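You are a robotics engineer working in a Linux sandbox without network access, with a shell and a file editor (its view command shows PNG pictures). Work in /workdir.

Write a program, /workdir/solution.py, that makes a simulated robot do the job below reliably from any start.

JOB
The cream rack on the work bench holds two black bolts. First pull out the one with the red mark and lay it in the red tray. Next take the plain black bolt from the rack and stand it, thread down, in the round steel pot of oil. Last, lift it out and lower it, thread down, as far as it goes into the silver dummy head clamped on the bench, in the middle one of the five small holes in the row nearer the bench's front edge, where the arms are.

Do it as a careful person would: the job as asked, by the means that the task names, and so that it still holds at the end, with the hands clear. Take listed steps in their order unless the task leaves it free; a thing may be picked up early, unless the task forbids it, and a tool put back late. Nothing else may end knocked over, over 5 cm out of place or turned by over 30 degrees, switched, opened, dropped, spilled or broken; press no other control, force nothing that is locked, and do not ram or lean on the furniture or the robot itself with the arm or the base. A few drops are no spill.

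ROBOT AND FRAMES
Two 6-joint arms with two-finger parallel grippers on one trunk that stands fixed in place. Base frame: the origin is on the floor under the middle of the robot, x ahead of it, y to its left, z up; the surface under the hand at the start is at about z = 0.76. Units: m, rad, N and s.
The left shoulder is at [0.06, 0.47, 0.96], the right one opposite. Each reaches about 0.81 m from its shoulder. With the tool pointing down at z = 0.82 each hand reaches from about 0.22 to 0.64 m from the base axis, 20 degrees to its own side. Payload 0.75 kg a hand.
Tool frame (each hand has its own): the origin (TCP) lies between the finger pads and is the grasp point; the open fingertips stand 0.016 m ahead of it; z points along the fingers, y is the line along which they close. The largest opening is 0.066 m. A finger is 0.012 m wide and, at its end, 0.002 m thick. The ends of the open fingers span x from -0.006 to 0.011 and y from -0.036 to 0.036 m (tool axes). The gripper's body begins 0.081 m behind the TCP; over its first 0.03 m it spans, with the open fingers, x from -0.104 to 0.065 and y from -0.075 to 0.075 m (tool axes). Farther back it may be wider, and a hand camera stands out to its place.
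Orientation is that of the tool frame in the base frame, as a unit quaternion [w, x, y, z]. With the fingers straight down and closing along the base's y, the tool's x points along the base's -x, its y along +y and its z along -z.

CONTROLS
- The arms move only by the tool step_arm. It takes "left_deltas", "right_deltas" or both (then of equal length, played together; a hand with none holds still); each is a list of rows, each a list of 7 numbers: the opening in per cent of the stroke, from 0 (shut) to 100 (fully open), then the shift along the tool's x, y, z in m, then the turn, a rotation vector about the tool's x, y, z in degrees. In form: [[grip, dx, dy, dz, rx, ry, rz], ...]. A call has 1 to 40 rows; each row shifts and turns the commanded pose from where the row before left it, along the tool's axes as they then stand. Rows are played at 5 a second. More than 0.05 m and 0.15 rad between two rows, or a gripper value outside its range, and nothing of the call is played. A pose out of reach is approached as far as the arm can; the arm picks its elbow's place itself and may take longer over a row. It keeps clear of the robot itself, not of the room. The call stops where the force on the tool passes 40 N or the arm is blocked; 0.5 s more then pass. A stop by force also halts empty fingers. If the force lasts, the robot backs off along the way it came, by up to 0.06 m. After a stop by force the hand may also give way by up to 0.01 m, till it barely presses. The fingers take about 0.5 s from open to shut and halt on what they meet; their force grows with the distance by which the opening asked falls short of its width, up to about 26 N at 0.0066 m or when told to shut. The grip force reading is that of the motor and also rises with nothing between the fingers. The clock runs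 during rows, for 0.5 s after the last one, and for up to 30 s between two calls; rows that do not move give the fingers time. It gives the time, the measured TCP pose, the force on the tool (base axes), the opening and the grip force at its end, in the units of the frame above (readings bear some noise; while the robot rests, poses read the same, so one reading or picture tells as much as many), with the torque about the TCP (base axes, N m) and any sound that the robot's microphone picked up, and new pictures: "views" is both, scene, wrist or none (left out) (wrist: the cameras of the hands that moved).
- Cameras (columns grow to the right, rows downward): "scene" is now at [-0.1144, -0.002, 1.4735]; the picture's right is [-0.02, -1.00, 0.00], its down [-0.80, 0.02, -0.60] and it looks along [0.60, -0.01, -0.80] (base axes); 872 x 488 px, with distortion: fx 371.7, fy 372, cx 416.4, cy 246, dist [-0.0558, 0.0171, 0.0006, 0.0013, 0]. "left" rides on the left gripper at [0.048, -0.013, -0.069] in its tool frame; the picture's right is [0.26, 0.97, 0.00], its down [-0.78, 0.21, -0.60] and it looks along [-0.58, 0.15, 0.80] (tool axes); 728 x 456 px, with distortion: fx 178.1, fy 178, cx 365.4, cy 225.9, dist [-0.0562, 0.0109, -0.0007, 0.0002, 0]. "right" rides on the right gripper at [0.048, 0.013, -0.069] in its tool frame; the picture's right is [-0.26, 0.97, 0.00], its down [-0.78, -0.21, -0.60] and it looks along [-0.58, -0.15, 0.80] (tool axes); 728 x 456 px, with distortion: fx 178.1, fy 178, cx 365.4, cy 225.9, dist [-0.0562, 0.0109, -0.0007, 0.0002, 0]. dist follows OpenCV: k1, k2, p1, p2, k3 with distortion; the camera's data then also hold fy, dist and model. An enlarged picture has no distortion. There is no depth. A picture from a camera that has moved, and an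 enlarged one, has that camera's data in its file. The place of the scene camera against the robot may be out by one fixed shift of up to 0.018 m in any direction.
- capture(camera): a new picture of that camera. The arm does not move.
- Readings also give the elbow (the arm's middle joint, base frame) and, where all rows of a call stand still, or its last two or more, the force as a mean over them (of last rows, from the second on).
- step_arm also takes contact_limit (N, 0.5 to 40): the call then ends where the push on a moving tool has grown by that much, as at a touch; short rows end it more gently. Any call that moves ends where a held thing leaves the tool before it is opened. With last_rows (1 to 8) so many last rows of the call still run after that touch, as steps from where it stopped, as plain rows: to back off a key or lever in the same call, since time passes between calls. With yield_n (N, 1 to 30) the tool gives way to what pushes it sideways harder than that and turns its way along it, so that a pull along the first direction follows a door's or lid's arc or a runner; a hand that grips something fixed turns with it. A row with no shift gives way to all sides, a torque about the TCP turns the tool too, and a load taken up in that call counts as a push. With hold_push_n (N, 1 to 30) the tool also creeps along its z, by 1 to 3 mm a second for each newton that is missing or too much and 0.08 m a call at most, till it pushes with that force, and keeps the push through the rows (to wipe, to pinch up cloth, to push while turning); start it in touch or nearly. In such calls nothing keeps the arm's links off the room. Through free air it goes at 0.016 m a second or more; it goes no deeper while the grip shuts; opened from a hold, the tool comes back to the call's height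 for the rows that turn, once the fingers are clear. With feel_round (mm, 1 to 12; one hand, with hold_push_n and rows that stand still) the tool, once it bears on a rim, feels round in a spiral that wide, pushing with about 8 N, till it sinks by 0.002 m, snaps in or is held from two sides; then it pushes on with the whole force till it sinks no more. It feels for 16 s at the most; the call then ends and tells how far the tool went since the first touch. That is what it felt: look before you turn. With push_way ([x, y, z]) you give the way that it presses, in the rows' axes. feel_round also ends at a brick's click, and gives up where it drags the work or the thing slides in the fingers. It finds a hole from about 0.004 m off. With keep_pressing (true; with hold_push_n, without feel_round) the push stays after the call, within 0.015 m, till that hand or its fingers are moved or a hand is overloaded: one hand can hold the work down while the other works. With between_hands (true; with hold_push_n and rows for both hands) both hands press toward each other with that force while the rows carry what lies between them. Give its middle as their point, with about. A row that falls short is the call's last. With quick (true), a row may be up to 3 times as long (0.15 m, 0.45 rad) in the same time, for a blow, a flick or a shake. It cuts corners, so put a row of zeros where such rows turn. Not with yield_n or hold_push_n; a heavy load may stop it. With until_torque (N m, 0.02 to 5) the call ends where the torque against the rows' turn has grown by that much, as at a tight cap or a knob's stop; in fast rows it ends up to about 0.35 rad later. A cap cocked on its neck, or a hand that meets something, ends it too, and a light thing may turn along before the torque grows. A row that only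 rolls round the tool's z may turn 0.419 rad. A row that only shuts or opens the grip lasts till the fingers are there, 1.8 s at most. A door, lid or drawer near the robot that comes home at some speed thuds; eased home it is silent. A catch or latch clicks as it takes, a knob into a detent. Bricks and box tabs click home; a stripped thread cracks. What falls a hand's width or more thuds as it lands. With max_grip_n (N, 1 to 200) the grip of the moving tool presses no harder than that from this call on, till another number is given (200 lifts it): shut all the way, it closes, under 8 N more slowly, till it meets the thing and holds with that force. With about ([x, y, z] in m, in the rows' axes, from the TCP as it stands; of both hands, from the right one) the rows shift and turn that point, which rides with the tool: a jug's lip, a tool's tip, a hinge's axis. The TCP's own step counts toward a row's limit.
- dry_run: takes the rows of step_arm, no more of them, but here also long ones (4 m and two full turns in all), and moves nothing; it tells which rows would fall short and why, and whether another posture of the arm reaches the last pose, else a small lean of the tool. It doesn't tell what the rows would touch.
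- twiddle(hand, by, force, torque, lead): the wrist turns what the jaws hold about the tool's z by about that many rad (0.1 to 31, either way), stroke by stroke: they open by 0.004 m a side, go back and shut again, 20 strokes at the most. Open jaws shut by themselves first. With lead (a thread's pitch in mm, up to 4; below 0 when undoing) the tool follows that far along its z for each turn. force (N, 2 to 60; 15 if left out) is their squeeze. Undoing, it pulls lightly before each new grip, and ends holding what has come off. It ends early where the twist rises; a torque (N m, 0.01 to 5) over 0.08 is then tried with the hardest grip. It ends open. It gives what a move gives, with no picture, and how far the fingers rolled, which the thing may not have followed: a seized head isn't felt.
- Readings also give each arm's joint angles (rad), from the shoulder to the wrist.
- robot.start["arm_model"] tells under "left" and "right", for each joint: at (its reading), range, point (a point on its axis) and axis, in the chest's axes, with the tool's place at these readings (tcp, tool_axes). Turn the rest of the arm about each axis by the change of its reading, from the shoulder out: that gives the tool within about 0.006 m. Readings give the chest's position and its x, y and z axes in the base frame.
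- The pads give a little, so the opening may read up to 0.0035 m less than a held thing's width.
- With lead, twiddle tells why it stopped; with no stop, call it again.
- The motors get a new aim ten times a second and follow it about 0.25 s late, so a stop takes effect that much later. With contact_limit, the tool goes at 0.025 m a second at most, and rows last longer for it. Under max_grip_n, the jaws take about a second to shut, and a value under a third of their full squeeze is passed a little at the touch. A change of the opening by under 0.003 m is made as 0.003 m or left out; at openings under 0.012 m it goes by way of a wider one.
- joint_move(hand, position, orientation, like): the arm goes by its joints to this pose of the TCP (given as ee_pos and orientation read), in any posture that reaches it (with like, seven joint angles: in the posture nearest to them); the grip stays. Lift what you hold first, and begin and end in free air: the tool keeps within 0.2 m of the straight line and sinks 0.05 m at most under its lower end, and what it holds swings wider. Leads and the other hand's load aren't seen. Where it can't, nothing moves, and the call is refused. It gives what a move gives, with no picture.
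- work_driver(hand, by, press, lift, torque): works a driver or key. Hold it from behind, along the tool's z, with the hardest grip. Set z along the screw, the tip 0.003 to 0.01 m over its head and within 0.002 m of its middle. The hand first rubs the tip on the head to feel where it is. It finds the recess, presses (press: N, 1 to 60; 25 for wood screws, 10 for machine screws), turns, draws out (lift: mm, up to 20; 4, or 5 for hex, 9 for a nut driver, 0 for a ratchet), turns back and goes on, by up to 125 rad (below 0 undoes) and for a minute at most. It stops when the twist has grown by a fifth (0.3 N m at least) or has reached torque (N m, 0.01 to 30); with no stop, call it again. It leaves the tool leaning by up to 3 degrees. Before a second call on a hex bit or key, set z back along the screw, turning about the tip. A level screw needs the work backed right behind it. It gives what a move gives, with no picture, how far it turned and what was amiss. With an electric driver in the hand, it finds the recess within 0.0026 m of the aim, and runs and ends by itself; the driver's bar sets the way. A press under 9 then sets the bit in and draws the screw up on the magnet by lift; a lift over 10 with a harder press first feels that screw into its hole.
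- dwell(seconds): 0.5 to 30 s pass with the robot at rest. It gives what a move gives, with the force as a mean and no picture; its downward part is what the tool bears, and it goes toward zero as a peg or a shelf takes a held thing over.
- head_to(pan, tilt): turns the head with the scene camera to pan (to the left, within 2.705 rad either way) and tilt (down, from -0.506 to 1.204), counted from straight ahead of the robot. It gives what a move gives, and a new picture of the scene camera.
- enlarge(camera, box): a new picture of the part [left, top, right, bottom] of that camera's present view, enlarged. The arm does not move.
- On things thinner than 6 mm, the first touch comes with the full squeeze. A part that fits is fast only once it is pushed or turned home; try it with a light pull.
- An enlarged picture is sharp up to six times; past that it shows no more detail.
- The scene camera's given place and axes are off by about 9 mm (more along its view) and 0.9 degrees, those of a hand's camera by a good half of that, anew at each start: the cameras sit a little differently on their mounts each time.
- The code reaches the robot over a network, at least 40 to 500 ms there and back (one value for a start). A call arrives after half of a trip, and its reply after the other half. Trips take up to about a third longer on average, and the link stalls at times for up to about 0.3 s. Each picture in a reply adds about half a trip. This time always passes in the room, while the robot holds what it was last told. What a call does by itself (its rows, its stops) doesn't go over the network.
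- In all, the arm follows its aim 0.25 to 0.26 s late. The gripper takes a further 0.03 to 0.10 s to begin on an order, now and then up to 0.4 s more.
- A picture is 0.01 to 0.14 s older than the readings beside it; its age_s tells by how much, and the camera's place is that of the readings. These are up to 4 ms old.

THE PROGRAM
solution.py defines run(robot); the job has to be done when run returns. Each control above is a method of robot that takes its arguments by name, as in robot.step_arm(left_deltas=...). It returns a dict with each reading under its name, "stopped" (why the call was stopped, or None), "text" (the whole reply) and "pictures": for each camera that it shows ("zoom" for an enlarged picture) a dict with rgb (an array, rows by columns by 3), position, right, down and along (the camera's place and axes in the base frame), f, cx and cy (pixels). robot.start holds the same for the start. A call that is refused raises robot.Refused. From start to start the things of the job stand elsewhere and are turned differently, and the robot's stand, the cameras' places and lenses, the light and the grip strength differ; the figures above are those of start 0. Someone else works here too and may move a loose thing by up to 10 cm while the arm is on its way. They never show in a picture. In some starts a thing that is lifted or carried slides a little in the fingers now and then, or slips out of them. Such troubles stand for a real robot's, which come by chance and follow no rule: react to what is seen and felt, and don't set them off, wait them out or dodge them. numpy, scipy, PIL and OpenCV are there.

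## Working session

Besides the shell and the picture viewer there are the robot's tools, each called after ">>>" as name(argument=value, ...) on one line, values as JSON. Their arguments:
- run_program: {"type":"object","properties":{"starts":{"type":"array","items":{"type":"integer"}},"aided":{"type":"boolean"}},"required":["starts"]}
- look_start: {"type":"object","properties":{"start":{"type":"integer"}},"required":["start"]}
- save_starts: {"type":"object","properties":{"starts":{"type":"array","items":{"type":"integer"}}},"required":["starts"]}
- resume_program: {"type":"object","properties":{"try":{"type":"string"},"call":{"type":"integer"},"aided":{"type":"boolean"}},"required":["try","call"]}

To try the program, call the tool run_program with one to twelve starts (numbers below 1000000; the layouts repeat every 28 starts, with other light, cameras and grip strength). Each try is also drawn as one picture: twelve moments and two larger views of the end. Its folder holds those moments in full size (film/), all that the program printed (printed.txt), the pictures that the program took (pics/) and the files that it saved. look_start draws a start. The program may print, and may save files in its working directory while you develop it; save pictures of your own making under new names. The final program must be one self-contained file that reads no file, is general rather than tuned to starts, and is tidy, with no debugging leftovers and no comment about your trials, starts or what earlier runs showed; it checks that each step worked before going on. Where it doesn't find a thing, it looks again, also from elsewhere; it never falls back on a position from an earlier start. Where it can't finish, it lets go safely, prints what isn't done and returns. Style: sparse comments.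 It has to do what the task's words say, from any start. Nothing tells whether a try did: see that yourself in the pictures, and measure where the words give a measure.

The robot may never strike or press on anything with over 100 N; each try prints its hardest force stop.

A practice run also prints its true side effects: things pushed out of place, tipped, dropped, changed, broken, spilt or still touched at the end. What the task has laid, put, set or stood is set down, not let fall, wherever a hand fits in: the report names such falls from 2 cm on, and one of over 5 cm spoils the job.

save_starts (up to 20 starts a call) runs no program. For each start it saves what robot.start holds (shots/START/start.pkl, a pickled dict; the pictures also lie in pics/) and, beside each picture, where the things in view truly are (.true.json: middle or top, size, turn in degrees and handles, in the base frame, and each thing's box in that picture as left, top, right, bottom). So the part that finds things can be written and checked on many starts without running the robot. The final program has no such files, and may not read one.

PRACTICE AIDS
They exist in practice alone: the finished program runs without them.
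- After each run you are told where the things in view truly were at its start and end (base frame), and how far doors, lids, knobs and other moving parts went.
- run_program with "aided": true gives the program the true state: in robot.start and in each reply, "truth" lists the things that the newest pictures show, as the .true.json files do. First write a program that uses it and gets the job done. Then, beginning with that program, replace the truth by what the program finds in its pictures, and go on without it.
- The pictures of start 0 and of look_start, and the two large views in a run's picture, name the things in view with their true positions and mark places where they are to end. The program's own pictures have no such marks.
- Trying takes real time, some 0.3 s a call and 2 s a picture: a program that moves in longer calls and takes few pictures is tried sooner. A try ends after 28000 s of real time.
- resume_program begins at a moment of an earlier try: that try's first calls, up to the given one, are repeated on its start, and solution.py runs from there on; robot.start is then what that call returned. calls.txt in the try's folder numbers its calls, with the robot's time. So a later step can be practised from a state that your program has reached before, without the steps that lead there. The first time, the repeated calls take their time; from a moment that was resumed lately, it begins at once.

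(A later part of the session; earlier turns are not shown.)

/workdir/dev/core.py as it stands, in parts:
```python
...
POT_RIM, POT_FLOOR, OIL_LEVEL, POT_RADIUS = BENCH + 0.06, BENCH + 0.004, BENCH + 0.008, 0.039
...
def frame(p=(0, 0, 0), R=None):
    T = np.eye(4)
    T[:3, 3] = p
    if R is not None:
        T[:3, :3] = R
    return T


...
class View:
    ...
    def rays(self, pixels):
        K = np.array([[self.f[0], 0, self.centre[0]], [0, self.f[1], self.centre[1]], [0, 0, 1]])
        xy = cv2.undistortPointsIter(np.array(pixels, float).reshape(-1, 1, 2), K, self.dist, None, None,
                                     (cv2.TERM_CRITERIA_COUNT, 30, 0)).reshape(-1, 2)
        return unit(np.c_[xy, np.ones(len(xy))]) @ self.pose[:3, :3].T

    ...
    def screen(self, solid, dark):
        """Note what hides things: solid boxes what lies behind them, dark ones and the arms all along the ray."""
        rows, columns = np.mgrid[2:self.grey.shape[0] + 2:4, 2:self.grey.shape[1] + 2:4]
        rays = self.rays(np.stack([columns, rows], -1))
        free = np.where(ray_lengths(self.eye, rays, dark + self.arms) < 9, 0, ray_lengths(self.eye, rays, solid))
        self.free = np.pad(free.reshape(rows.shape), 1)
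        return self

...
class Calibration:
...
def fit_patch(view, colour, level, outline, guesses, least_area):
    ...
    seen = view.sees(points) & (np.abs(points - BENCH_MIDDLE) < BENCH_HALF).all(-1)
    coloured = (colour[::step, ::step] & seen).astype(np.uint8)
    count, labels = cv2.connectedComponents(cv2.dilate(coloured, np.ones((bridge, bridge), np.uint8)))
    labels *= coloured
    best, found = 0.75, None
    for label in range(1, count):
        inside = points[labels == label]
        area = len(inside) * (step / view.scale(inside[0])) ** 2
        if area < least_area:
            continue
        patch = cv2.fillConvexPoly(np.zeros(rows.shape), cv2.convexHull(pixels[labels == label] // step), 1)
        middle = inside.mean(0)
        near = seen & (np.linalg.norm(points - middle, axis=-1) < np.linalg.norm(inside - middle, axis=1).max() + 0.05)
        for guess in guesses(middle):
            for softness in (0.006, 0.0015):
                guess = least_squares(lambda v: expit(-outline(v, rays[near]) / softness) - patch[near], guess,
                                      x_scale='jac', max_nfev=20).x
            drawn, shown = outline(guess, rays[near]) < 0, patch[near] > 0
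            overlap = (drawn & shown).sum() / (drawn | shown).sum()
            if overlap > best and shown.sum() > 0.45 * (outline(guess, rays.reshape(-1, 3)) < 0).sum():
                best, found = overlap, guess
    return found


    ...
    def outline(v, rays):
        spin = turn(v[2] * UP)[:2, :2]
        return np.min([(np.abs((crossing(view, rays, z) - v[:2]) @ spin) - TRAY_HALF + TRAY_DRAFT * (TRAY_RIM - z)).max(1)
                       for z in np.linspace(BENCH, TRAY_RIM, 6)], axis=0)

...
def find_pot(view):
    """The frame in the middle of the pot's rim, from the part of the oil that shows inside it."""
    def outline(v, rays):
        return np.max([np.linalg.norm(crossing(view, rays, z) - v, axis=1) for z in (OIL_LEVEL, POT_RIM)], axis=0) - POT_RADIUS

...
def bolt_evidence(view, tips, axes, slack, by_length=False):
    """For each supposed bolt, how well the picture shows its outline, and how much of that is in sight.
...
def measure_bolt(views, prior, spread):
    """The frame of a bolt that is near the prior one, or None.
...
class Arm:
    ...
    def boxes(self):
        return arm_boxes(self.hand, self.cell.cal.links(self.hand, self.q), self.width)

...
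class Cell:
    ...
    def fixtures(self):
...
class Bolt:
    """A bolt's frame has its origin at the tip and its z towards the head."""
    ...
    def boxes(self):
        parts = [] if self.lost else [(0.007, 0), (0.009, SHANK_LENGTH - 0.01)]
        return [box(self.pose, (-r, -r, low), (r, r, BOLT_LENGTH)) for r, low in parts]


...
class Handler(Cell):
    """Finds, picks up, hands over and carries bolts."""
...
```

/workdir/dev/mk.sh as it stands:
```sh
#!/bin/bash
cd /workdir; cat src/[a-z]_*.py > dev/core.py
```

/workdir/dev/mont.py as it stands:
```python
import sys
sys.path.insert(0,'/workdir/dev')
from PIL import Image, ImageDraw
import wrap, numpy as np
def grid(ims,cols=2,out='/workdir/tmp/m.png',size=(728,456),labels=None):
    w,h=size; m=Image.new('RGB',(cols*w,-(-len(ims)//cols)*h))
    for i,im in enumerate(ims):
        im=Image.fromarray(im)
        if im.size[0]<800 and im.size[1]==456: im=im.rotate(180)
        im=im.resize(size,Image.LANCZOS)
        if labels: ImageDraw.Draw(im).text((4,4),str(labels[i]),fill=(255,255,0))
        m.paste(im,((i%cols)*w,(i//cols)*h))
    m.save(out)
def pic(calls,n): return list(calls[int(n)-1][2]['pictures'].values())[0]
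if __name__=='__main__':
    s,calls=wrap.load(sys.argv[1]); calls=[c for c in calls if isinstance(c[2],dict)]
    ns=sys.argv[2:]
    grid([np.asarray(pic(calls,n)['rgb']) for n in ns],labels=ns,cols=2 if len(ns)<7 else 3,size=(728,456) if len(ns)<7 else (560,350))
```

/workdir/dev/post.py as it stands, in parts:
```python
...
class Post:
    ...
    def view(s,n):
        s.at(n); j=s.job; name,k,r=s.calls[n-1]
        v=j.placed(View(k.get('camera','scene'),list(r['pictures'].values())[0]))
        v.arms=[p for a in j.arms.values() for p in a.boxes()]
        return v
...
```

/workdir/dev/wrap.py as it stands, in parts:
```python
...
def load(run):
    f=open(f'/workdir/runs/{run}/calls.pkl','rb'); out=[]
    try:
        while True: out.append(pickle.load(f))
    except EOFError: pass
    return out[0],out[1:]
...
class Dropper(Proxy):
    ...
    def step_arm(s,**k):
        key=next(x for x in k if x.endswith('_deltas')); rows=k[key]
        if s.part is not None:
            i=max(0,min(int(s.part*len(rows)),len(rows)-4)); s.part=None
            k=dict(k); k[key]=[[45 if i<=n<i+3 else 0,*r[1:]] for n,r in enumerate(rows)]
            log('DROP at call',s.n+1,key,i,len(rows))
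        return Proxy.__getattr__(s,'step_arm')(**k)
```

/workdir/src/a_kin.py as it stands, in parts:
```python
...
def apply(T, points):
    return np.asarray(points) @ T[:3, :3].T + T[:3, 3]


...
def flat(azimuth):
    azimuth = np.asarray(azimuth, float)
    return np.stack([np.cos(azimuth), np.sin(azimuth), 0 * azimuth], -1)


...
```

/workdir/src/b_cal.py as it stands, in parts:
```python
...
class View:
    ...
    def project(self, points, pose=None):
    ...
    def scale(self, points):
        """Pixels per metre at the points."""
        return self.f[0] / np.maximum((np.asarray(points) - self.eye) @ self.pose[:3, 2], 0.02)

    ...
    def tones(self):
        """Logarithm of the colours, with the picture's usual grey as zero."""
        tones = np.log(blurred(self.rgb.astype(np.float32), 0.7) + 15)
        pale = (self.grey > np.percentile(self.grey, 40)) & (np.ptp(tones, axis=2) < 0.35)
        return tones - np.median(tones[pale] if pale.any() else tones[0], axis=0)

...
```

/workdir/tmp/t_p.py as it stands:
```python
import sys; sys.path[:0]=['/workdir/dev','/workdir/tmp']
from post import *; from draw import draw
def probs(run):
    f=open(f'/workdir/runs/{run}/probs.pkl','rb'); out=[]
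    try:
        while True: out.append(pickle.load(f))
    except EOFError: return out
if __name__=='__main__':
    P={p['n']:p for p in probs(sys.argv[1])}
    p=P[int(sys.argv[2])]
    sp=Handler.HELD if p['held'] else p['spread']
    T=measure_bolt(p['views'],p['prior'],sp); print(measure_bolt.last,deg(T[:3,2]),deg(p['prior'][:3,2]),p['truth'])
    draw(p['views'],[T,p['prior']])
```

View /workdir/tmp/m.png

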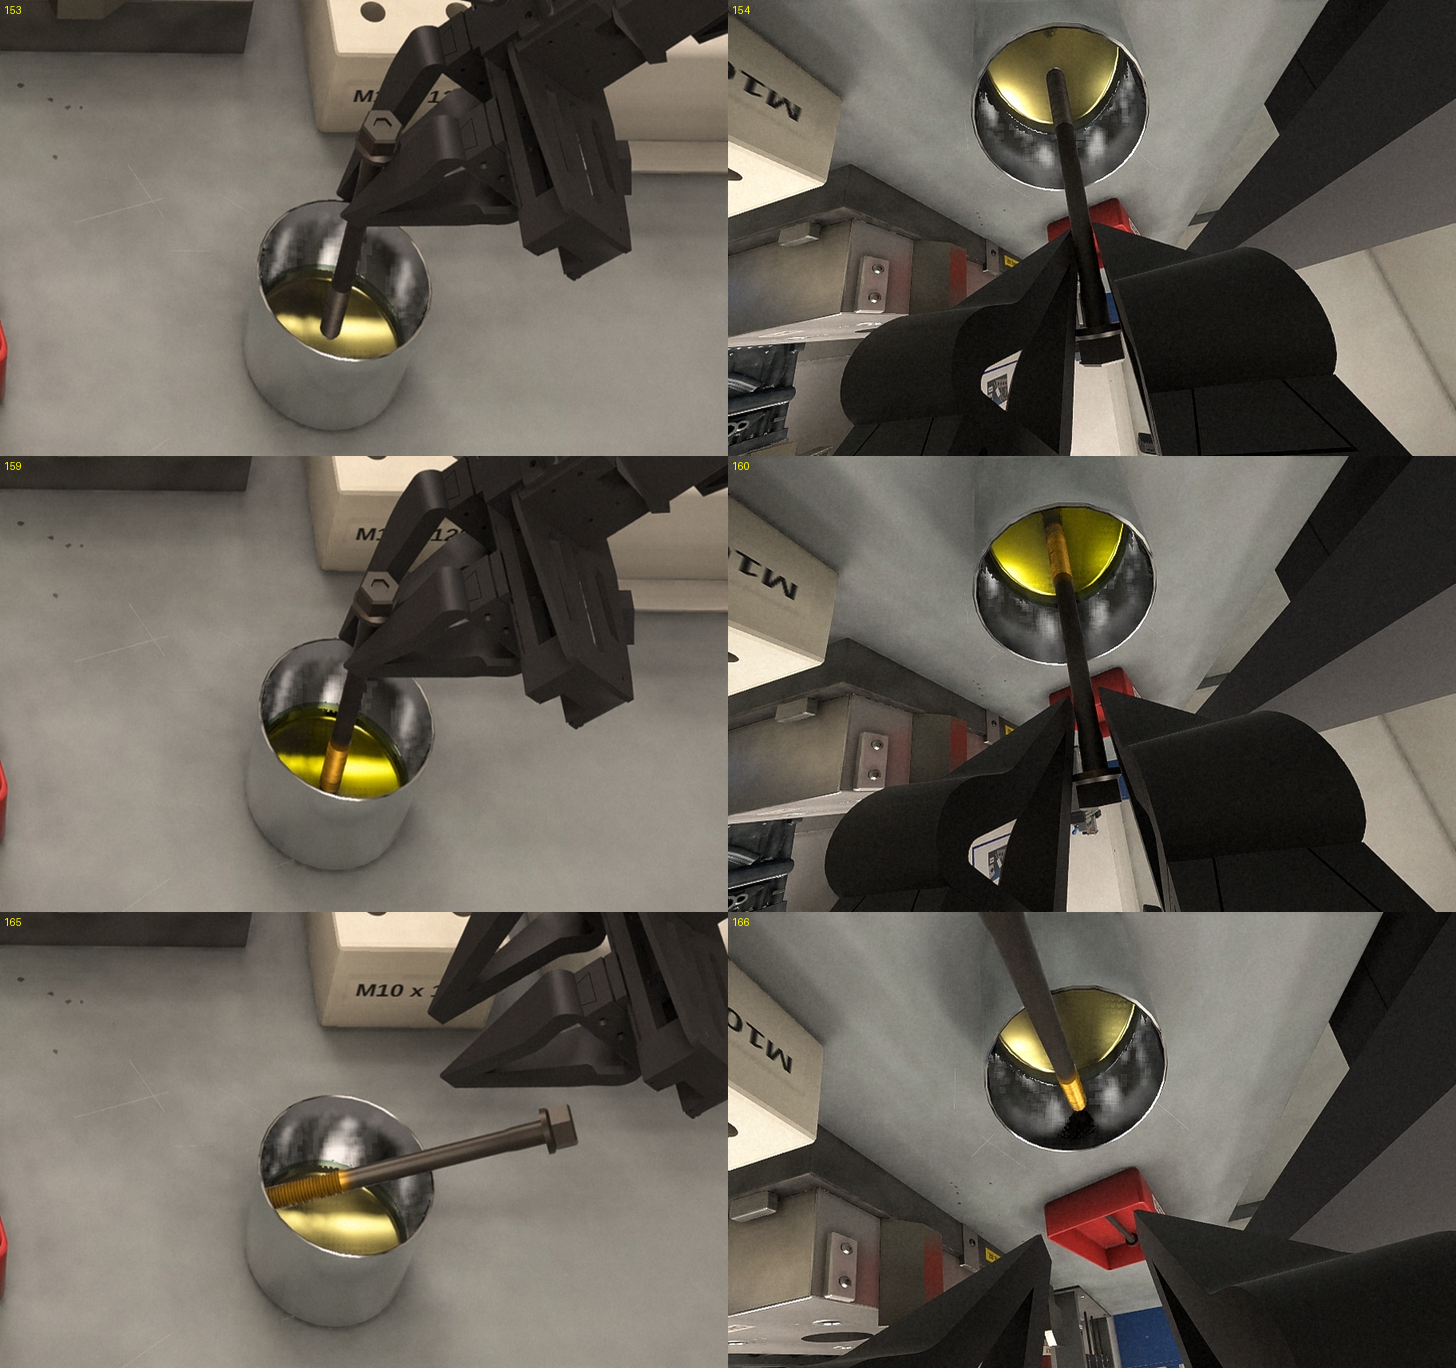

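```bash
cd /workdir; bash dev/mk.sh; python tmp/t_p.py 029_start18 154; cat tmp/draw.py; cat tmp/t_reg.py
```

```text
(np.float64(15.12467155388399), np.float64(32.0)) [ 0.1  0.2 57.3] [ 0.1  0.3 57.3] (154, {'name': 'head bolt', 'centre': [0.352, -0.181, 0.85], 'size': [0.019, 0.019, 0.142], 'yaw': -60.0, 'tilt': 1, 'foot_top_z': [0.779, 0.921]})
import sys; sys.path.insert(0,'/workdir/dev')
from core import *; from wrap import *
from PIL import Image
def draw(views,poses,out='/workdir/tmp/m.png',crop=True):
    ims=[]
    for v in views:
        im=v.rgb.copy(); uv=np.vstack([v.project(apply(T,[(0,0,0),(0,0,BOLT_LENGTH)])) for T in poses if T is not None])
        c=uv.mean(0); r=max(np.abs(uv-c).max()*1.3,40)
        if not crop: c=np.array(im.shape[1::-1])/2; r=c[0]
        s=350/r; M=np.array([[s,0,350-s*c[0]],[0,s,350-s*c[1]]])
        im=cv2.warpAffine(im,M,(700,700),flags=cv2.INTER_CUBIC)
        for T,col in zip(poses,((255,0,0),(0,255,0),(0,120,255),(255,255,0))):
            if T is None: continue
            mid=apply(T,np.r_[0,STATIONS,BOLT_LENGTH][:,None]*UP); side=unit(np.cross(T[:3,2],T[:3,3]-v.eye)); g=np.r_[0.004,GIRTH,0.008]
            seen=v.sees(mid)
            for sg in (-1,1):
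                for q,ok in zip(v.project(mid+sg*g[:,None]*side),seen):
                    cv2.circle(im,tuple(((q-c)*s+350).round().astype(int).tolist()),2,col,-1 if ok else 1)
        ims.append(im)
    Image.fromarray(np.hstack(ims)).save(out)
if __name__=='__main__':
    p=[p for p in pickle.load(open('tmp/p5.pkl','rb')) if p['n']==73][0]
    draw(p['views'],[measure_bolt(p['views'],p['prior'],0.08,(0.004,0.001,0.008,7*DEG,0.6*DEG)),measure_bolt(p['views'],p['prior'],0.075,(0.003,0.0008,0.006,6*DEG,0.6*DEG))])
"""Regression of measure_bolt on logged problems. usage: t_reg.py glob [every]"""
import sys,glob,re; sys.path[:0]=['/workdir/dev','/workdir/tmp']
from t_p import *
from multiprocessing import Pool
def one(run):
    out=[]; log=open(f'/workdir/runs/{run}/log.txt').read()
    for p in probs(run):
        if not p['truth'] or p['truth'][0]<p['n']-3: continue
        for v in p['views']: v.__dict__.pop('steel',None)
        T=measure_bolt(p['views'],p['prior'],Handler.HELD if p['held'] else p['spread'])
        m=re.search(r'#%d measure (\w+) \[\s*(\S+)\s+(\S+?)\s*\] \S+ centre \[(.*?)\] tilt (\S+)'%p['n'],log)
        t=p['truth'][1]; c=np.array(t['centre'])*1000
        out.append((run,p['n'],p['held'],float(m[2])/float(m[3]),measure_bolt.last[0]/measure_bolt.last[1],np.array(m[4].split(),float)-c,float(m[5])-t['tilt'],
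           None if T is None else mm(apply(T,0.071*UP))-c,None if T is None else deg(np.arccos(T[2,2]))-t['tilt']))
    return out
if __name__=='__main__':
    runs=[r.split('/')[-1] for r in sorted(glob.glob('/workdir/runs/'+sys.argv[1]))]
    R=Pool(2).map(one,runs); E=[]
    for rows in R:
        good=[r for r in rows if r[7] is not None and abs(r[6])<8]
        mo,mn=np.median([r[5] for r in good],0),np.median([r[7] for r in good],0)
        for r in rows:
            if r[7] is None or r[4]<0.42 or np.abs(r[7]-r[5]).max()>1.8 or abs(r[8]-r[6])>0.8: print(r[:3],'%.2f -> %.2f'%r[3:5],(r[5]-mo).round(1),round(r[6],1),None if r[7] is None else ((r[7]-mn).round(1),round(r[8],1)))
        E+=[np.r_[r[5]-mo,r[6],r[7]-mn,r[8],r[3],r[4]] for r in good]
    E=np.array(E); print(len(E),'rms',np.sqrt((E**2).mean(0)).round(2))
```

View /workdir/tmp/m.png

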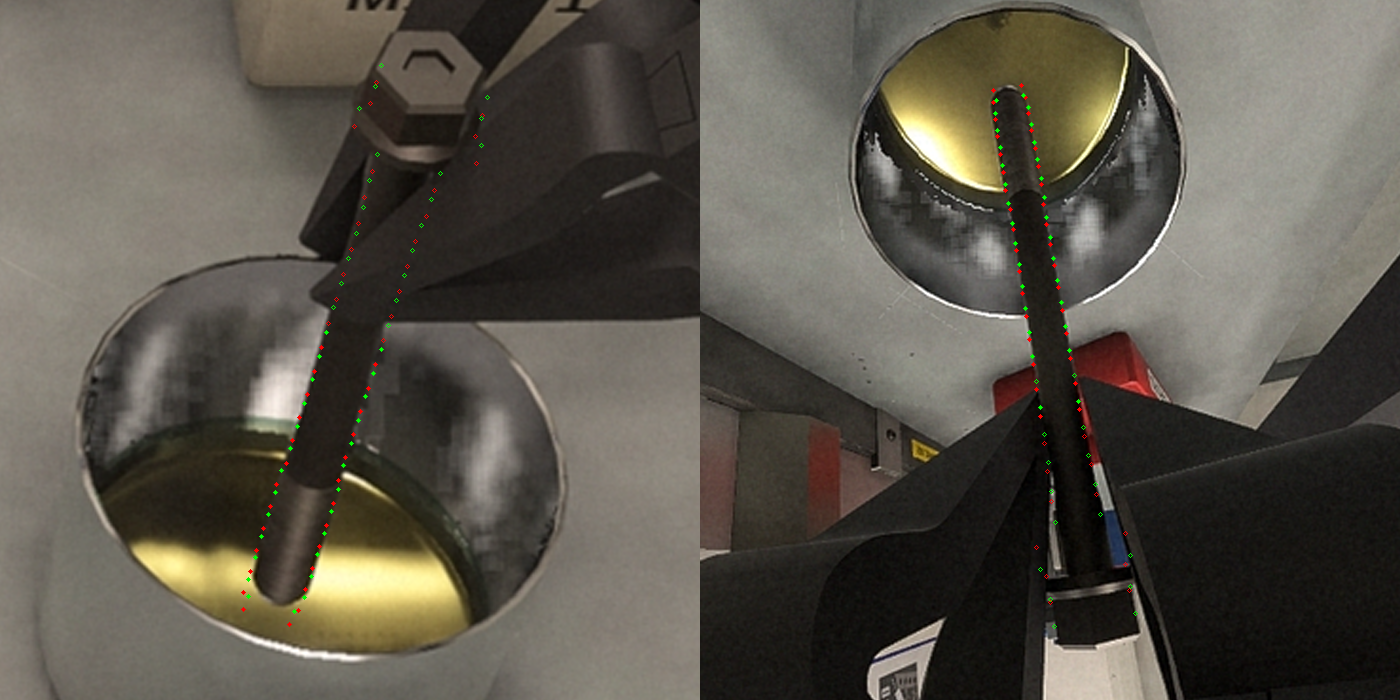

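```bash
cd /workdir; cat > tmp/t_ax.py <<'E'
import sys; sys.path[:0]=['/workdir/dev','/workdir/tmp']
from t_p import *
P={p['n']:p for p in probs(sys.argv[1])}; p=P[int(sys.argv[2])]
T=measure_bolt(p['views'],p['prior'],Handler.HELD)
d=np.arange(-6,15,1.5)/1000
tips=T[:3,3]+d[:,None]*T[:3,2]; axes=np.tile(T[:3,2],(len(d),1))
print(mm(d)+mm(apply(T,0.071*UP))[2]-p['truth'][1]['centre'][2]*1000)
for v in p['views']:
    e,s=bolt_evidence(v,tips,axes,0.0007); print((e-0.15*s).round(1),s.round())
E
python tmp/t_ax.py 029_start18 154;python tmp/t_ax.py 029_start18 150; python tmp/t_ax.py 029_start18 203; grep -h -A8 'found pot' runs/029_start2[1345]/log.txt runs/028_*/log.txt | grep 'grip h' | cut -c1-200
```

```text
[-14.2 -12.7 -11.2  -9.7  -8.2  -6.7  -5.2  -3.7  -2.2  -0.7   0.8   2.3   3.8   5.3]
[2.6 2.6 3.1 4.3 4.9 4.  3.5 3.8 3.5 3.4 3.9 3.9 3.6 2.8] [15. 15. 15. 14. 14. 14. 14. 14. 13. 13. 13. 13. 12. 12.]
[4.2 4.9 4.9 4.8 5.5 5.  4.7 5.7 6.2 5.4 4.5 4.8 4.1 3.9] [17. 18. 17. 17. 18. 17. 16. 16. 17. 15. 15. 15. 15. 14.]
[-9.7 -8.2 -6.7 -5.2 -3.7 -2.2 -0.7  0.8  2.3  3.8  5.3  6.8  8.3  9.8]
[4.  3.  4.2 5.2 5.5 3.9 3.3 3.5 4.3 3.9 2.5 2.7 2.9 3. ] [13. 14. 14. 14. 14. 13. 13. 13. 13. 12. 12. 12. 12. 12.]
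[4.6 5.2 4.6 4.4 5.9 5.3 5.2 4.  3.9 3.5 4.3 3.8 3.6 3.6] [17. 18. 16. 16. 17. 16. 15. 15. 15. 15. 15. 14. 14. 14.]
[-11.9 -10.4  -8.9  -7.4  -5.9  -4.4  -2.9  -1.4   0.1   1.6   3.1   4.6   6.1   7.6]
[5.9 6.7 5.5 6.4 7.4 7.6 6.2 5.6 6.3 7.3 6.8 5.7 4.8 5.4] [15. 15. 16. 16. 16. 16. 15. 15. 15. 15. 14. 14. 14. 14.]
[7.  7.1 7.4 7.7 7.8 7.  7.4 7.9 8.2 6.6 6.7 7.3 7.3 6.9] [16. 16. 16. 17. 17. 16. 16. 18. 18. 17. 17. 17. 17. 16.]
#170 measure True [17.8 34.8] plain centre [ 321.6 -185.5  845.5] tilt 0.4 grip h 119.2 slant 29.8 ahead 10.1 y -0.2 truth(#170) [ 325. -183.  848.] tilt 0
#166 measure True [20. 38.] plain centre [ 386.7 -116.6  846.8] tilt 0.8 grip h 115.4 slant 29.4 ahead 10.9 y -0.9 truth(#166) [ 384. -121.  846.] tilt 0
#122 measure True [14.4 28. ] plain centre [ 278.6 -154.2  852.2] tilt 1.6 grip h 92.1 slant 35.7 ahead 0.1 y 1.2 truth(#122) [ 282. -151.  848.] tilt 0
#126 measure True [14.8 27. ] plain centre [ 278.7 -151.1  840.7] tilt 2.3 grip h 97.3 slant 33.3 ahead 2.3 y 1.2 truth(#126) [ 281. -150.  842.] tilt 1
#131 measure True [16. 28.] plain centre [ 279.  -153.4  846.2] tilt 0.5 grip h 97.3 slant 32.9 ahead 2.6 y 0.3 truth(#131) [ 281. -152.  847.] tilt 1
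#411 measure True [20. 36.] plain centre [360.   58.7 955. ] tilt 1.3 grip h 104.9 slant 33.7 ahead 2.8 y 0.4 truth(#411) [360.  62. 953.] tilt 1
#609 measure True [21.6 32. ] plain centre [581.5  38.9 965.6] tilt 0.6 grip h 111.6 slant 36.0 ahead 2.4 y 0.4 truth(#609) [583.  44. 967.] tilt 1
#187 measure True [14.9 28. ] plain centre [ 401.2 -107.1  839. ] tilt 0.4 grip h 99.9 slant 29.7 ahead 7.9 y 0.2 truth(#187) [ 399. -110.  846.] tilt 0
#167 measure True [15.3 29. ] plain centre [ 300.7 -182.8  845.2] tilt 1.3 grip h 98.4 slant 34.6 ahead 2.1 y -0.9 truth(#167) [ 296. -183.  847.] tilt 1
#171 measure True [14.8 29. ] plain centre [ 299.6 -182.3  847.8] tilt 0.3 grip h 98.4 slant 34.7 ahead 1.8 y -0.5 truth(#171) [ 295. -183.  849.] tilt 1
#182 measure True [14.8 30. ] plain centre [ 372.3 -159.2  847.6] tilt 0.2 grip h 105.7 slant 49.9 ahead 2.2 y 0.5 truth(#182) [ 376. -156.  848.] tilt 1
```

```bash
cd /workdir; sed -n '153,166p' runs/029_start18/calls.txt | cut -c1-260; cat > solution.py <<'E'
import sys; sys.path.insert(0,'/workdir/dev')
import wrap, numpy as np
def run(robot):
    s,calls=wrap.load('029_start18'); calls=[c for c in calls if isinstance(c[2],dict)]
    def show(tag,r):
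        print(tag,r['t'],[(x['centre'],x['tilt']) for x in r['truth'] if x['name']=='head bolt'],r.get('right_ee_pos'),r.get('right_width'))
    show('start',robot.capture(camera='right'))
    n,k,_=calls[160]; r=getattr(robot,n)(**dict(k,views='wrist')); show('opened',r)
    for i in range(3): show('wait',robot.capture(camera='right'))
    n,k,_=calls[161]; print(np.round(k['right_deltas'],4))
    for row in k['right_deltas']:
        show('row',robot.step_arm(right_deltas=[row],views='wrist'))
E
```

```text
153 353.4 s enlarge
154 354.0 s enlarge
155 357.1 s step_arm
156 358.4 s step_arm
157 360.2 s dwell
158 361.5 s dwell
159 361.8 s enlarge
160 362.5 s enlarge
161 365.5 s step_arm
162 367.6 s step_arm
163 367.8 s enlarge
164 369.7 s dwell
165 370.0 s enlarge
166 370.7 s enlarge
```

>>> resume_program(try="029_start18", call=160, aided=true)

```text
start 18: the program crashed; ended at 363 s after 1 calls; force stops 0; side effects: bolt is still touched; picture: runs/030_start18/film.png
truly, at the start (base frame, m): red-marked reject bolt middle [0.55, -0.262, 0.837], turned 48.0 degrees; reject tray top [0.367, 0.067, 0.764], turned -71.0 degrees; head bolt middle [0.5, -0.218, 0.837], turned -90.0 degrees; steel oil pot middle [0.353, -0.182, 0.79], turned -35.0 degrees; red parts tray middle [0.367, 0.067, 0.78], turned -71.0 degrees; black run-in button middle [0.515, -0.353, 0.836], slid to -0.0 (shut 0.0, open 0.004); green run-out button middle [0.515, -0.413, 0.836], slid to -0.0 (shut 0.0, open 0.004); dummy head on the bench middle [0.63, 0.083, 0.843], turned -90.0 degrees; bolt rack middle [0.6, -0.24, 0.79], turned -90.0 degrees; probe tool zero button middle [0.518, 0.453, 1.016], slid to -0.0 (shut 0.0, open 0.004); main switch middle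 [0.655, -0.383, 0.844], turned to 90.0 degrees (shut 0.0, open 90.0); right seat foot middle [0.52, 0.441, 0.89], slid to -0.0 (shut 0.0, open 0.003); probe tool slide switch middle [0.518, 0.497, 1.016], slid to 0.0 (shut 0.0, open 0.012)
truly, at the end (base frame, m): red-marked reject bolt middle [0.359, 0.065, 0.771], turned 17.0 degrees; reject tray top [0.357, 0.066, 0.764], turned -75.0 degrees; head bolt middle [0.353, -0.182, 0.835], turned -60.0 degrees; steel oil pot middle [0.353, -0.182, 0.79], turned -35.0 degrees; black run-in button middle [0.515, -0.353, 0.836], slid to -0.0 (shut 0.0, open 0.004); probe tool zero button middle [0.518, 0.453, 1.016], slid to -0.0 (shut 0.0, open 0.004); probe tool slide switch middle [0.518, 0.497, 1.016], slid to 0.0 (shut 0.0, open 0.012); bolt rack middle [0.6, -0.24, 0.79], turned -90.0 degrees; red parts tray middle [0.357, 0.066, 0.78], turned -75.0 degrees; green run-out button middle [0.515, -0.413, 0.836], slid to -0.0 (shut 0.0, open 0.004); right seat foot middle [0.52, 0.441, 0.89], slid to -0.0 (shut 0.0, open 0.003); multi-probe tool middle [0.531, 0.585, 0.973], turned -90.0 degrees; fourth probe middle [0.52, 0.489, 0.845], slid to -0.0 (shut 0.0, open 0.014); main switch middle [0.655, -0.383, 0.844], turned to 90.0 degrees (shut 0.0, open 90.0); dummy head on the bench middle [0.63, 0.083, 0.843], turned -90.0 degrees; third probe middle [0.52, 0.585, 0.845], slid to -0.0 (shut 0.0, open 0.014)
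truly, parts that move: black run-in button slides from 0 (shut) to 4 (open) mm: -0 at the start, -0 to -0 on the way, -0 at the end; green run-out button slides from 0 (shut) to 4 (open) mm: -0 at the start, -0 to -0 on the way, -0 at the end; probe tool zero button slides from 0 (shut) to 4 (open) mm: -0 at the start, -0 to -0 on the way, -0 at the end; main switch turns from 0 (shut) to 90 (open) degrees: 90 at the start, 90 to 90 on the way, 90 at the end; right seat foot slides from 0 (shut) to 3 (open) mm: -0 at the start, -0 to -0 on the way, -0 at the end; probe tool slide switch slides from 0 (shut) to 12 (open) mm: 0 at the start, 0 to 0 on the way, 0 at the end; fourth probe slides from 0 (shut) to 14 (open) mm: -0 at the start, -0 to -0 on the way, -0 at the end; third probe slides from 0 (shut) to 14 (open) mm: -0 at the start, -0 to -0 on the way, -0 at the end
Traceback (most recent call last):
  File "solution.py", line 7, in run
    show('start',robot.capture(camera='right'))
    ~~~~^^^^^^^^^^^^^^^^^^^^^^^^^^^^^^^^^^^^^^^
  File "solution.py", line 6, in show
    print(tag,r['t'],[(x['centre'],x['tilt']) for x in r['truth'] if x['name']=='head bolt'],r.get('right_ee_pos'),r.get('right_width'))
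              ~^^^^^
KeyError: 't'
```

```bash
cd /workdir; sed -i "s/r\['t'\]/r.get('t')/" solution.py
```

```text
(no output)
```

>>> resume_program(try="029_start18", call=160, aided=true)

```text
start 18: the program ran to its end; ended at 373 s after 11 calls; force stops 0; side effects: none; picture: runs/031_start18/film.png
truly, at the start (base frame, m): red-marked reject bolt middle [0.55, -0.262, 0.837], turned 48.0 degrees; reject tray top [0.367, 0.067, 0.764], turned -71.0 degrees; head bolt middle [0.5, -0.218, 0.837], turned -90.0 degrees; steel oil pot middle [0.353, -0.182, 0.79], turned -35.0 degrees; red parts tray middle [0.367, 0.067, 0.78], turned -71.0 degrees; black run-in button middle [0.515, -0.353, 0.836], slid to -0.0 (shut 0.0, open 0.004); green run-out button middle [0.515, -0.413, 0.836], slid to -0.0 (shut 0.0, open 0.004); dummy head on the bench middle [0.63, 0.083, 0.843], turned -90.0 degrees; bolt rack middle [0.6, -0.24, 0.79], turned -90.0 degrees; probe tool zero button middle [0.518, 0.453, 1.016], slid to -0.0 (shut 0.0, open 0.004); main switch middle [0.655, -0.383, 0.844], turned to 90.0 degrees (shut 0.0, open 90.0); right seat foot middle [0.52, 0.441, 0.89], slid to -0.0 (shut 0.0, open 0.003); probe tool slide switch middle [0.518, 0.497, 1.016], slid to 0.0 (shut 0.0, open 0.012)
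truly, at the end (base frame, m): red-marked reject bolt middle [0.359, 0.065, 0.771], turned 17.0 degrees; reject tray top [0.357, 0.066, 0.764], turned -75.0 degrees; head bolt middle [0.355, -0.204, 0.813], turned -20.0 degrees; steel oil pot middle [0.353, -0.183, 0.79], turned -35.0 degrees; black run-in button middle [0.515, -0.353, 0.836], slid to -0.0 (shut 0.0, open 0.004); probe tool zero button middle [0.518, 0.453, 1.016], slid to -0.0 (shut 0.0, open 0.004); probe tool slide switch middle [0.518, 0.497, 1.016], slid to 0.0 (shut 0.0, open 0.012); green run-out button middle [0.515, -0.413, 0.836], slid to -0.0 (shut 0.0, open 0.004); bolt rack middle [0.6, -0.24, 0.79], turned -90.0 degrees; right seat foot middle [0.52, 0.441, 0.89], slid to -0.0 (shut 0.0, open 0.003); multi-probe tool middle [0.531, 0.585, 0.973], turned -90.0 degrees; red parts tray middle [0.357, 0.066, 0.78], turned -75.0 degrees; fifth probe middle [0.52, 0.393, 0.845], slid to -0.0 (shut 0.0, open 0.014); main switch middle [0.655, -0.383, 0.844], turned to 90.0 degrees (shut 0.0, open 90.0); fourth probe middle [0.52, 0.489, 0.845], slid to -0.0 (shut 0.0, open 0.014); third probe middle [0.52, 0.585, 0.845], slid to -0.0 (shut 0.0, open 0.014)
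truly, parts that move: black run-in button slides from 0 (shut) to 4 (open) mm: -0 at the start, -0 to -0 on the way, -0 at the end; green run-out button slides from 0 (shut) to 4 (open) mm: -0 at the start, -0 to -0 on the way, -0 at the end; probe tool zero button slides from 0 (shut) to 4 (open) mm: -0 at the start, -0 to -0 on the way, -0 at the end; main switch turns from 0 (shut) to 90 (open) degrees: 90 at the start, 90 to 90 on the way, 90 at the end; right seat foot slides from 0 (shut) to 3 (open) mm: -0 at the start, -0 to -0 on the way, -0 at the end; probe tool slide switch slides from 0 (shut) to 12 (open) mm: 0 at the start, 0 to 0 on the way, 0 at the end; fifth probe slides from 0 (shut) to 14 (open) mm: -0 at the start, -0 to -0 on the way, -0 at the end; fourth probe slides from 0 (shut) to 14 (open) mm: -0 at the start, -0 to -0 on the way, -0 at the end
start None [([0.353, -0.182, 0.835], 1)] None None
opened 364.8 [([0.355, -0.207, 0.816], 52)] [0.3485, -0.1845, 0.8708] 0.0275
wait None [([0.355, -0.204, 0.813], 49)] None None
wait None [([0.355, -0.204, 0.813], 49)] None None
wait None [([0.355, -0.204, 0.813], 49)] None None
[[42.4242 -0.0071 -0.0024 -0.0211  1.1752 -0.9059 -0.7753]
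 [42.4242  0.0005 -0.0001 -0.0097  0.      0.0518  0.0336]
 [42.4242  0.0005 -0.0001 -0.0097 -0.0008  0.0517  0.0351]
 [42.4242  0.0004 -0.0001 -0.0097 -0.0015  0.0516  0.0365]
 [42.4242  0.0001 -0.0005 -0.0099  0.0444  0.0264  0.0026]
 [42.4242  0.      0.      0.      0.      0.      0.    ]]
row 367.1 [([0.355, -0.204, 0.813], 49)] [0.3513, -0.1906, 0.8788] 0.0275
row 368.2 [([0.355, -0.204, 0.813], 49)] [0.3512, -0.1978, 0.8867] 0.0275
row 369.4 [([0.355, -0.204, 0.813], 49)] [0.3511, -0.2041, 0.895] 0.0275
row 370.6 [([0.355, -0.204, 0.813], 49)] [0.3506, -0.21, 0.9023] 0.0275
row 371.7 [([0.355, -0.204, 0.813], 49)] [0.3496, -0.2164, 0.9095] 0.0275
row 372.9 [([0.355, -0.204, 0.813], 49)] [0.3495, -0.2167, 0.9097] 0.0275
```

```bash
cd /workdir; sed -n '226,258p' runs/029_start22/calls.txt | grep -E 'enlarge|capture' | tr '\n' ';'; python dev/mont.py 029_start22 226 227 231 233 240 247 251 252 258
```

```text
226 417.5 s enlarge;227 417.9 s enlarge;231 429.6 s enlarge;233 432.0 s enlarge;235 434.2 s enlarge;240 442.8 s enlarge;247 457.7 s enlarge;250 464.5 s enlarge;251 470.7 s enlarge;252 471.1 s enlarge;254 473.3 s enlarge;256 475.5 s enlarge;258 477.6 s enlarge;
```

View /workdir/tmp/m.png

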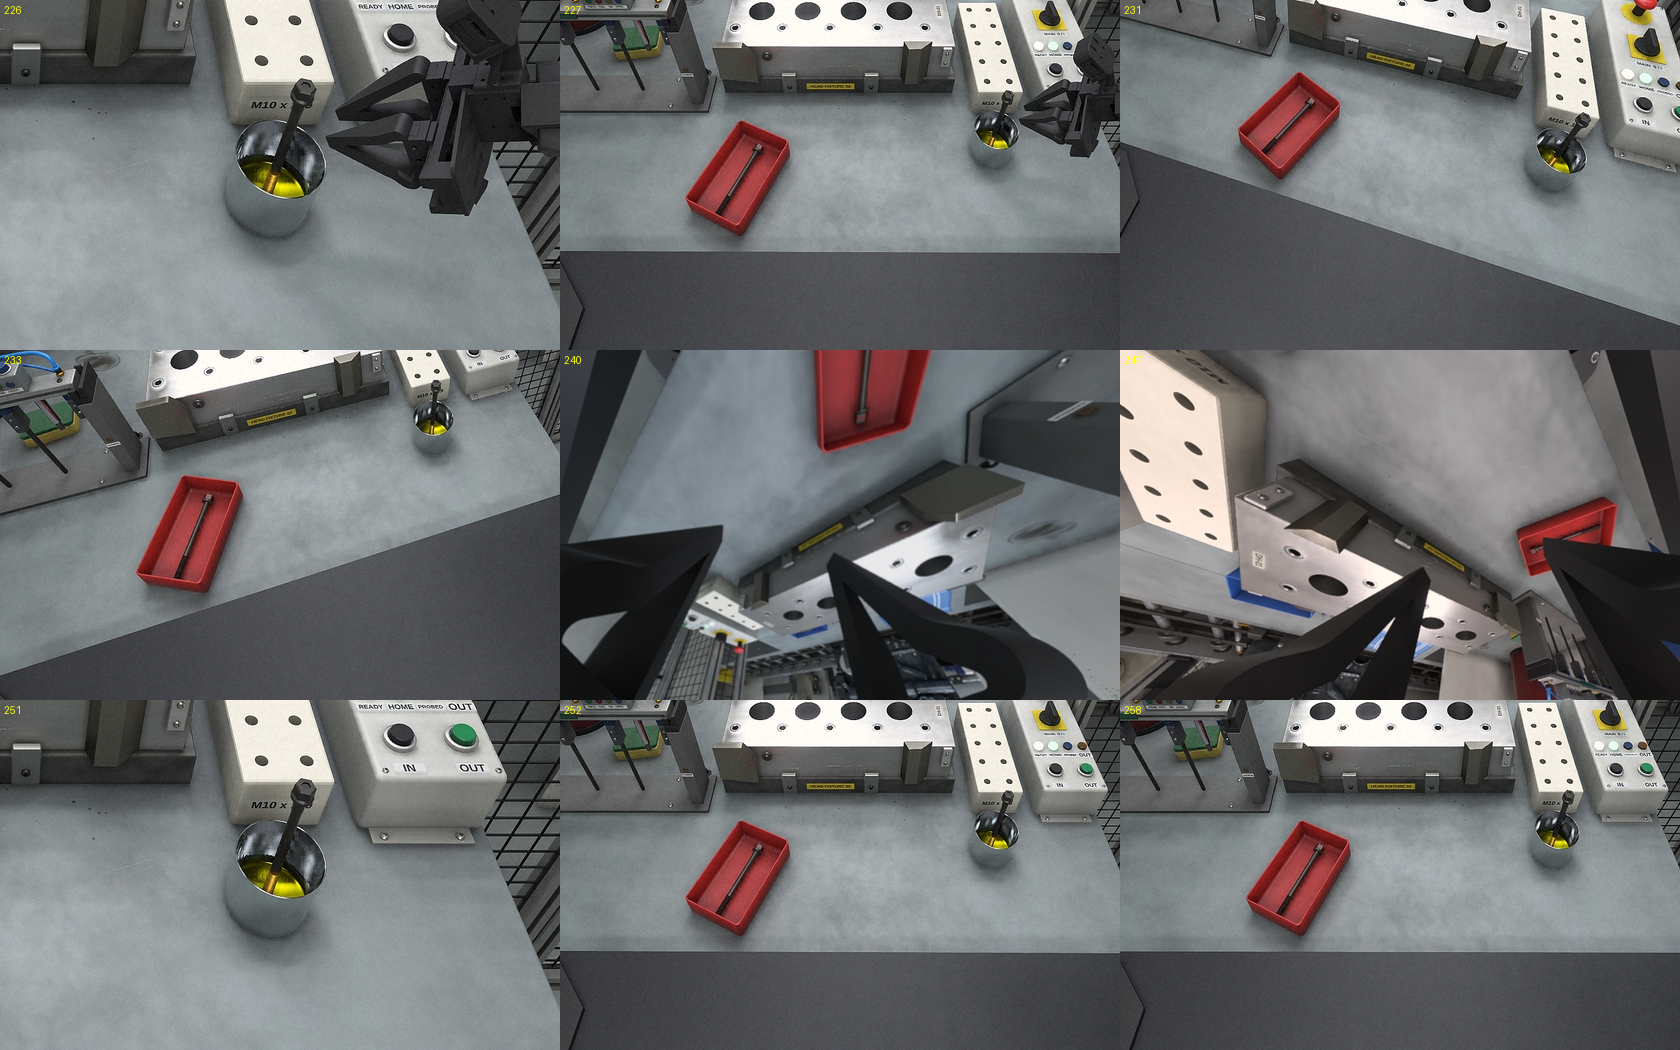

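```bash
cd /workdir; cat dev/post.py; cat tmp/t_search.py | head -50
```

```text
"""Rebuild calibration and views from any logged run."""
import sys, os, re; sys.path.insert(0,'/workdir/dev')
import core, wrap
from core import *; from wrap import *
class R:
    class Refused(Exception): pass
def shift(k):
    k%=28
    return (0.05 if k==16 else 0),(0.05 if k in (2,3,7,11,16,18,20) else 0.1 if k in (6,13,23,27) else 0)
class Post:
    def __init__(s,run):
        start,calls=load(run); s.calls=[c for c in calls if isinstance(c[2],dict)]
        r=R(); r.start=start; s.job=j=Job(r); dx,dy=shift(int(run.split('start')[1]))
        j.cal.x[:4]=0.63+dx,0.045+dy,HEAD_TOP,0; j.cal.x[4:8]=0.6+dx,-0.29+dy,RACK_TOP,0
        f=f'/workdir/tmp/cal_{run}.pkl'
        if os.path.exists(f): j.cal.x,j.cal.cov=pickle.load(open(f,'rb')); return
        last=int(re.search(r'#(\d+) bolts',open(f'/workdir/runs/{run}/log.txt').read()).group(1))
        first=[n for n in range(1,last) if s.calls[n-1][0]=='enlarge'][2]
        for n in range(first,last+1):
            if s.calls[n-1][2]['pictures']: j.learn(s.view(n))
        pickle.dump((j.cal.x,j.cal.cov),open(f,'wb'))
    def at(s,n):
        j=s.job
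        for m in range(n,0,-1):
            if s.calls[m-1][0] in('step_arm','dwell','joint_move','head_to'): j.reply=s.calls[m-1][2]; break
        for a in j.arms.values(): a.read()
    def view(s,n):
        s.at(n); j=s.job; name,k,r=s.calls[n-1]
        v=j.placed(View(k.get('camera','scene'),list(r['pictures'].values())[0]))
        v.arms=[p for a in j.arms.values() for p in a.boxes()]
        return v
    def truth(s,n,name): return next((t for t in s.calls[n-1][2].get('truth',[]) if t['name']==name),None)
import sys; sys.path[:0]=['/workdir/dev','/workdir/tmp']
from post import *; from draw import draw
p=Post('023_start10'); j=p.job
v=p.view(150); j.tray=find_tray(v.screen(j.fixtures(),[])); j.pot=find_pot(v); print(j.tray[:2,3],j.pot[:2,3])
red=Bolt('red-marked',measure_bolt([v.screen(j.furniture(0),[])],lying(j.tray[:3,3]-0.036*UP,-j.tray[:3,0]),(0.001,0.025,0.01,DEG,12*DEG)))
b=Bolt('plain',frame((0.417,-0.18,POT_FLOOR))); b.lost=True; j.bolts={'red-marked':red,'plain':b}
boxes=j.furniture(0); old=p.view(5)
for n in (138,150,162,174):
    t0=time.time(); v=j.screened(p.view(n).keep_changes(old),b); r=spot_bolt(v,boxes)
    print(n,np.round(fit_fallen.last,1),None if r is None else mm(apply(r,BOLT_ENDS)).round().tolist(),round(time.time()-t0,1))
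    if r is None: continue
    for m in (111,123,155,160,143):
        vs=[j.screened(p.view(k),b) for k in (110,m)]
        T=triangulate_bolt(vs,v.eye,apply(r,BOLT_ENDS),boxes)
        print('   ',m,np.round(fit_fallen.last,1),None if T is None else (mm(apply(T,0.071*UP)),deg(np.arccos(T[2,2]))))
        if n==138 and m==123: draw([v]+vs,[r,T])
```

```bash
cd /workdir; cat > tmp/t_pot2.py <<'E'
import sys,re,inspect; sys.path[:0]=['/workdir/dev','/workdir/tmp']
from post import *
import core
src=inspect.getsource(core.fit_patch).replace("            if overlap > best and","            print('     area %.4f overlap %.2f cover %.2f'%(area,overlap,shown.sum()/(outline(guess, rays.reshape(-1, 3)) < 0).sum()),guess)\n            if overlap > best and").replace("        if area < least_area:\n","        if area < least_area:\n            if area>0.0002: print('     small %.5f'%area,inside.mean(0))\n")
exec(src,core.__dict__)
p=Post('029_start22'); j=p.job
b=Bolt('plain',frame((0.3938,-0.2609,POT_FLOOR)))
for n in (226,227,231,233,251,258):
    for dark in (b.boxes(),[]):
        v=p.view(n); r=find_pot(v.screen(j.fixtures(),dark)); print(n,len(dark),None if r is None else r[:2,3])
E
python tmp/t_pot2.py
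```

```text
     small 0.00050 [ 0.3975 -0.2743  0.778 ]
226 2 None
     area 0.0009 overlap 0.67 cover 1.32 [ 0.3915 -0.2657]
226 0 None
     area 0.0006 overlap 0.69 cover 0.69 [ 0.393  -0.2616]
227 2 None
     area 0.0011 overlap 0.79 cover 1.09 [ 0.3925 -0.2613]
227 0 [ 0.3925 -0.2613]
     area 0.0006 overlap 0.43 cover 1.33 [ 0.3972 -0.2649]
231 2 None
     area 0.0011 overlap 0.51 cover 1.95 [ 0.3974 -0.2648]
231 0 None
     area 0.0007 overlap 0.58 cover 1.09 [ 0.3973 -0.2625]
233 2 None
     area 0.0011 overlap 0.63 cover 1.59 [ 0.3964 -0.2623]
233 0 None
     small 0.00049 [ 0.3974 -0.2742  0.778 ]
251 2 None
     area 0.0009 overlap 0.65 cover 1.37 [ 0.3915 -0.2648]
251 0 None
     area 0.0007 overlap 0.76 cover 0.70 [ 0.3934 -0.2611]
258 2 [ 0.3934 -0.2611]
     area 0.0011 overlap 0.82 cover 1.12 [ 0.3926 -0.2609]
258 0 [ 0.3926 -0.2609]
```

```bash
cd /workdir; cat > tmp/t_pot3.py <<'E'
import sys,re,inspect; sys.path[:0]=['/workdir/dev','/workdir/tmp']
from post import *
from PIL import Image
p=Post('029_start22'); j=p.job
b=Bolt('plain',frame((0.3938,-0.2609,POT_FLOOR)))
rows=[]
for n in (175,226,231,251):
    v=p.view(n).screen(j.fixtures(),b.boxes())
    red, green, blue = v.tones.transpose(2, 0, 1)
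    oil = (np.minimum(red, green) - blue > 0.2) & (green > -1) | (v.rgb[..., :2].min(2) > 245)
    c=v.project((0.3935,-0.261,0.8)); r=0.06*v.scale((0.3935,-0.261,0.8)); s=200/r; M=np.array([[s,0,200-s*c[0]],[0,s,200-s*c[1]]])
    im=cv2.warpAffine(v.rgb,M,(400,400),flags=cv2.INTER_CUBIC); m=np.repeat(cv2.warpAffine(oil.astype(np.uint8)*255,M,(400,400))[...,None],3,2)
    for z,col in ((POT_RIM,(255,0,0)),(OIL_LEVEL,(0,255,255))):
        for q in v.project(np.array([0.3935,-0.261,z])+POT_RADIUS*flat(np.linspace(0,6.28,50))):
            for k in (im,m): cv2.circle(k,tuple(((q-c)*s+200).round().astype(int).tolist()),1,col,-1)
    rows.append(np.vstack([im,m]))
Image.fromarray(np.hstack(rows)).save('tmp/m.png')
E
python tmp/t_pot3.py
```

```text
(no output)
```

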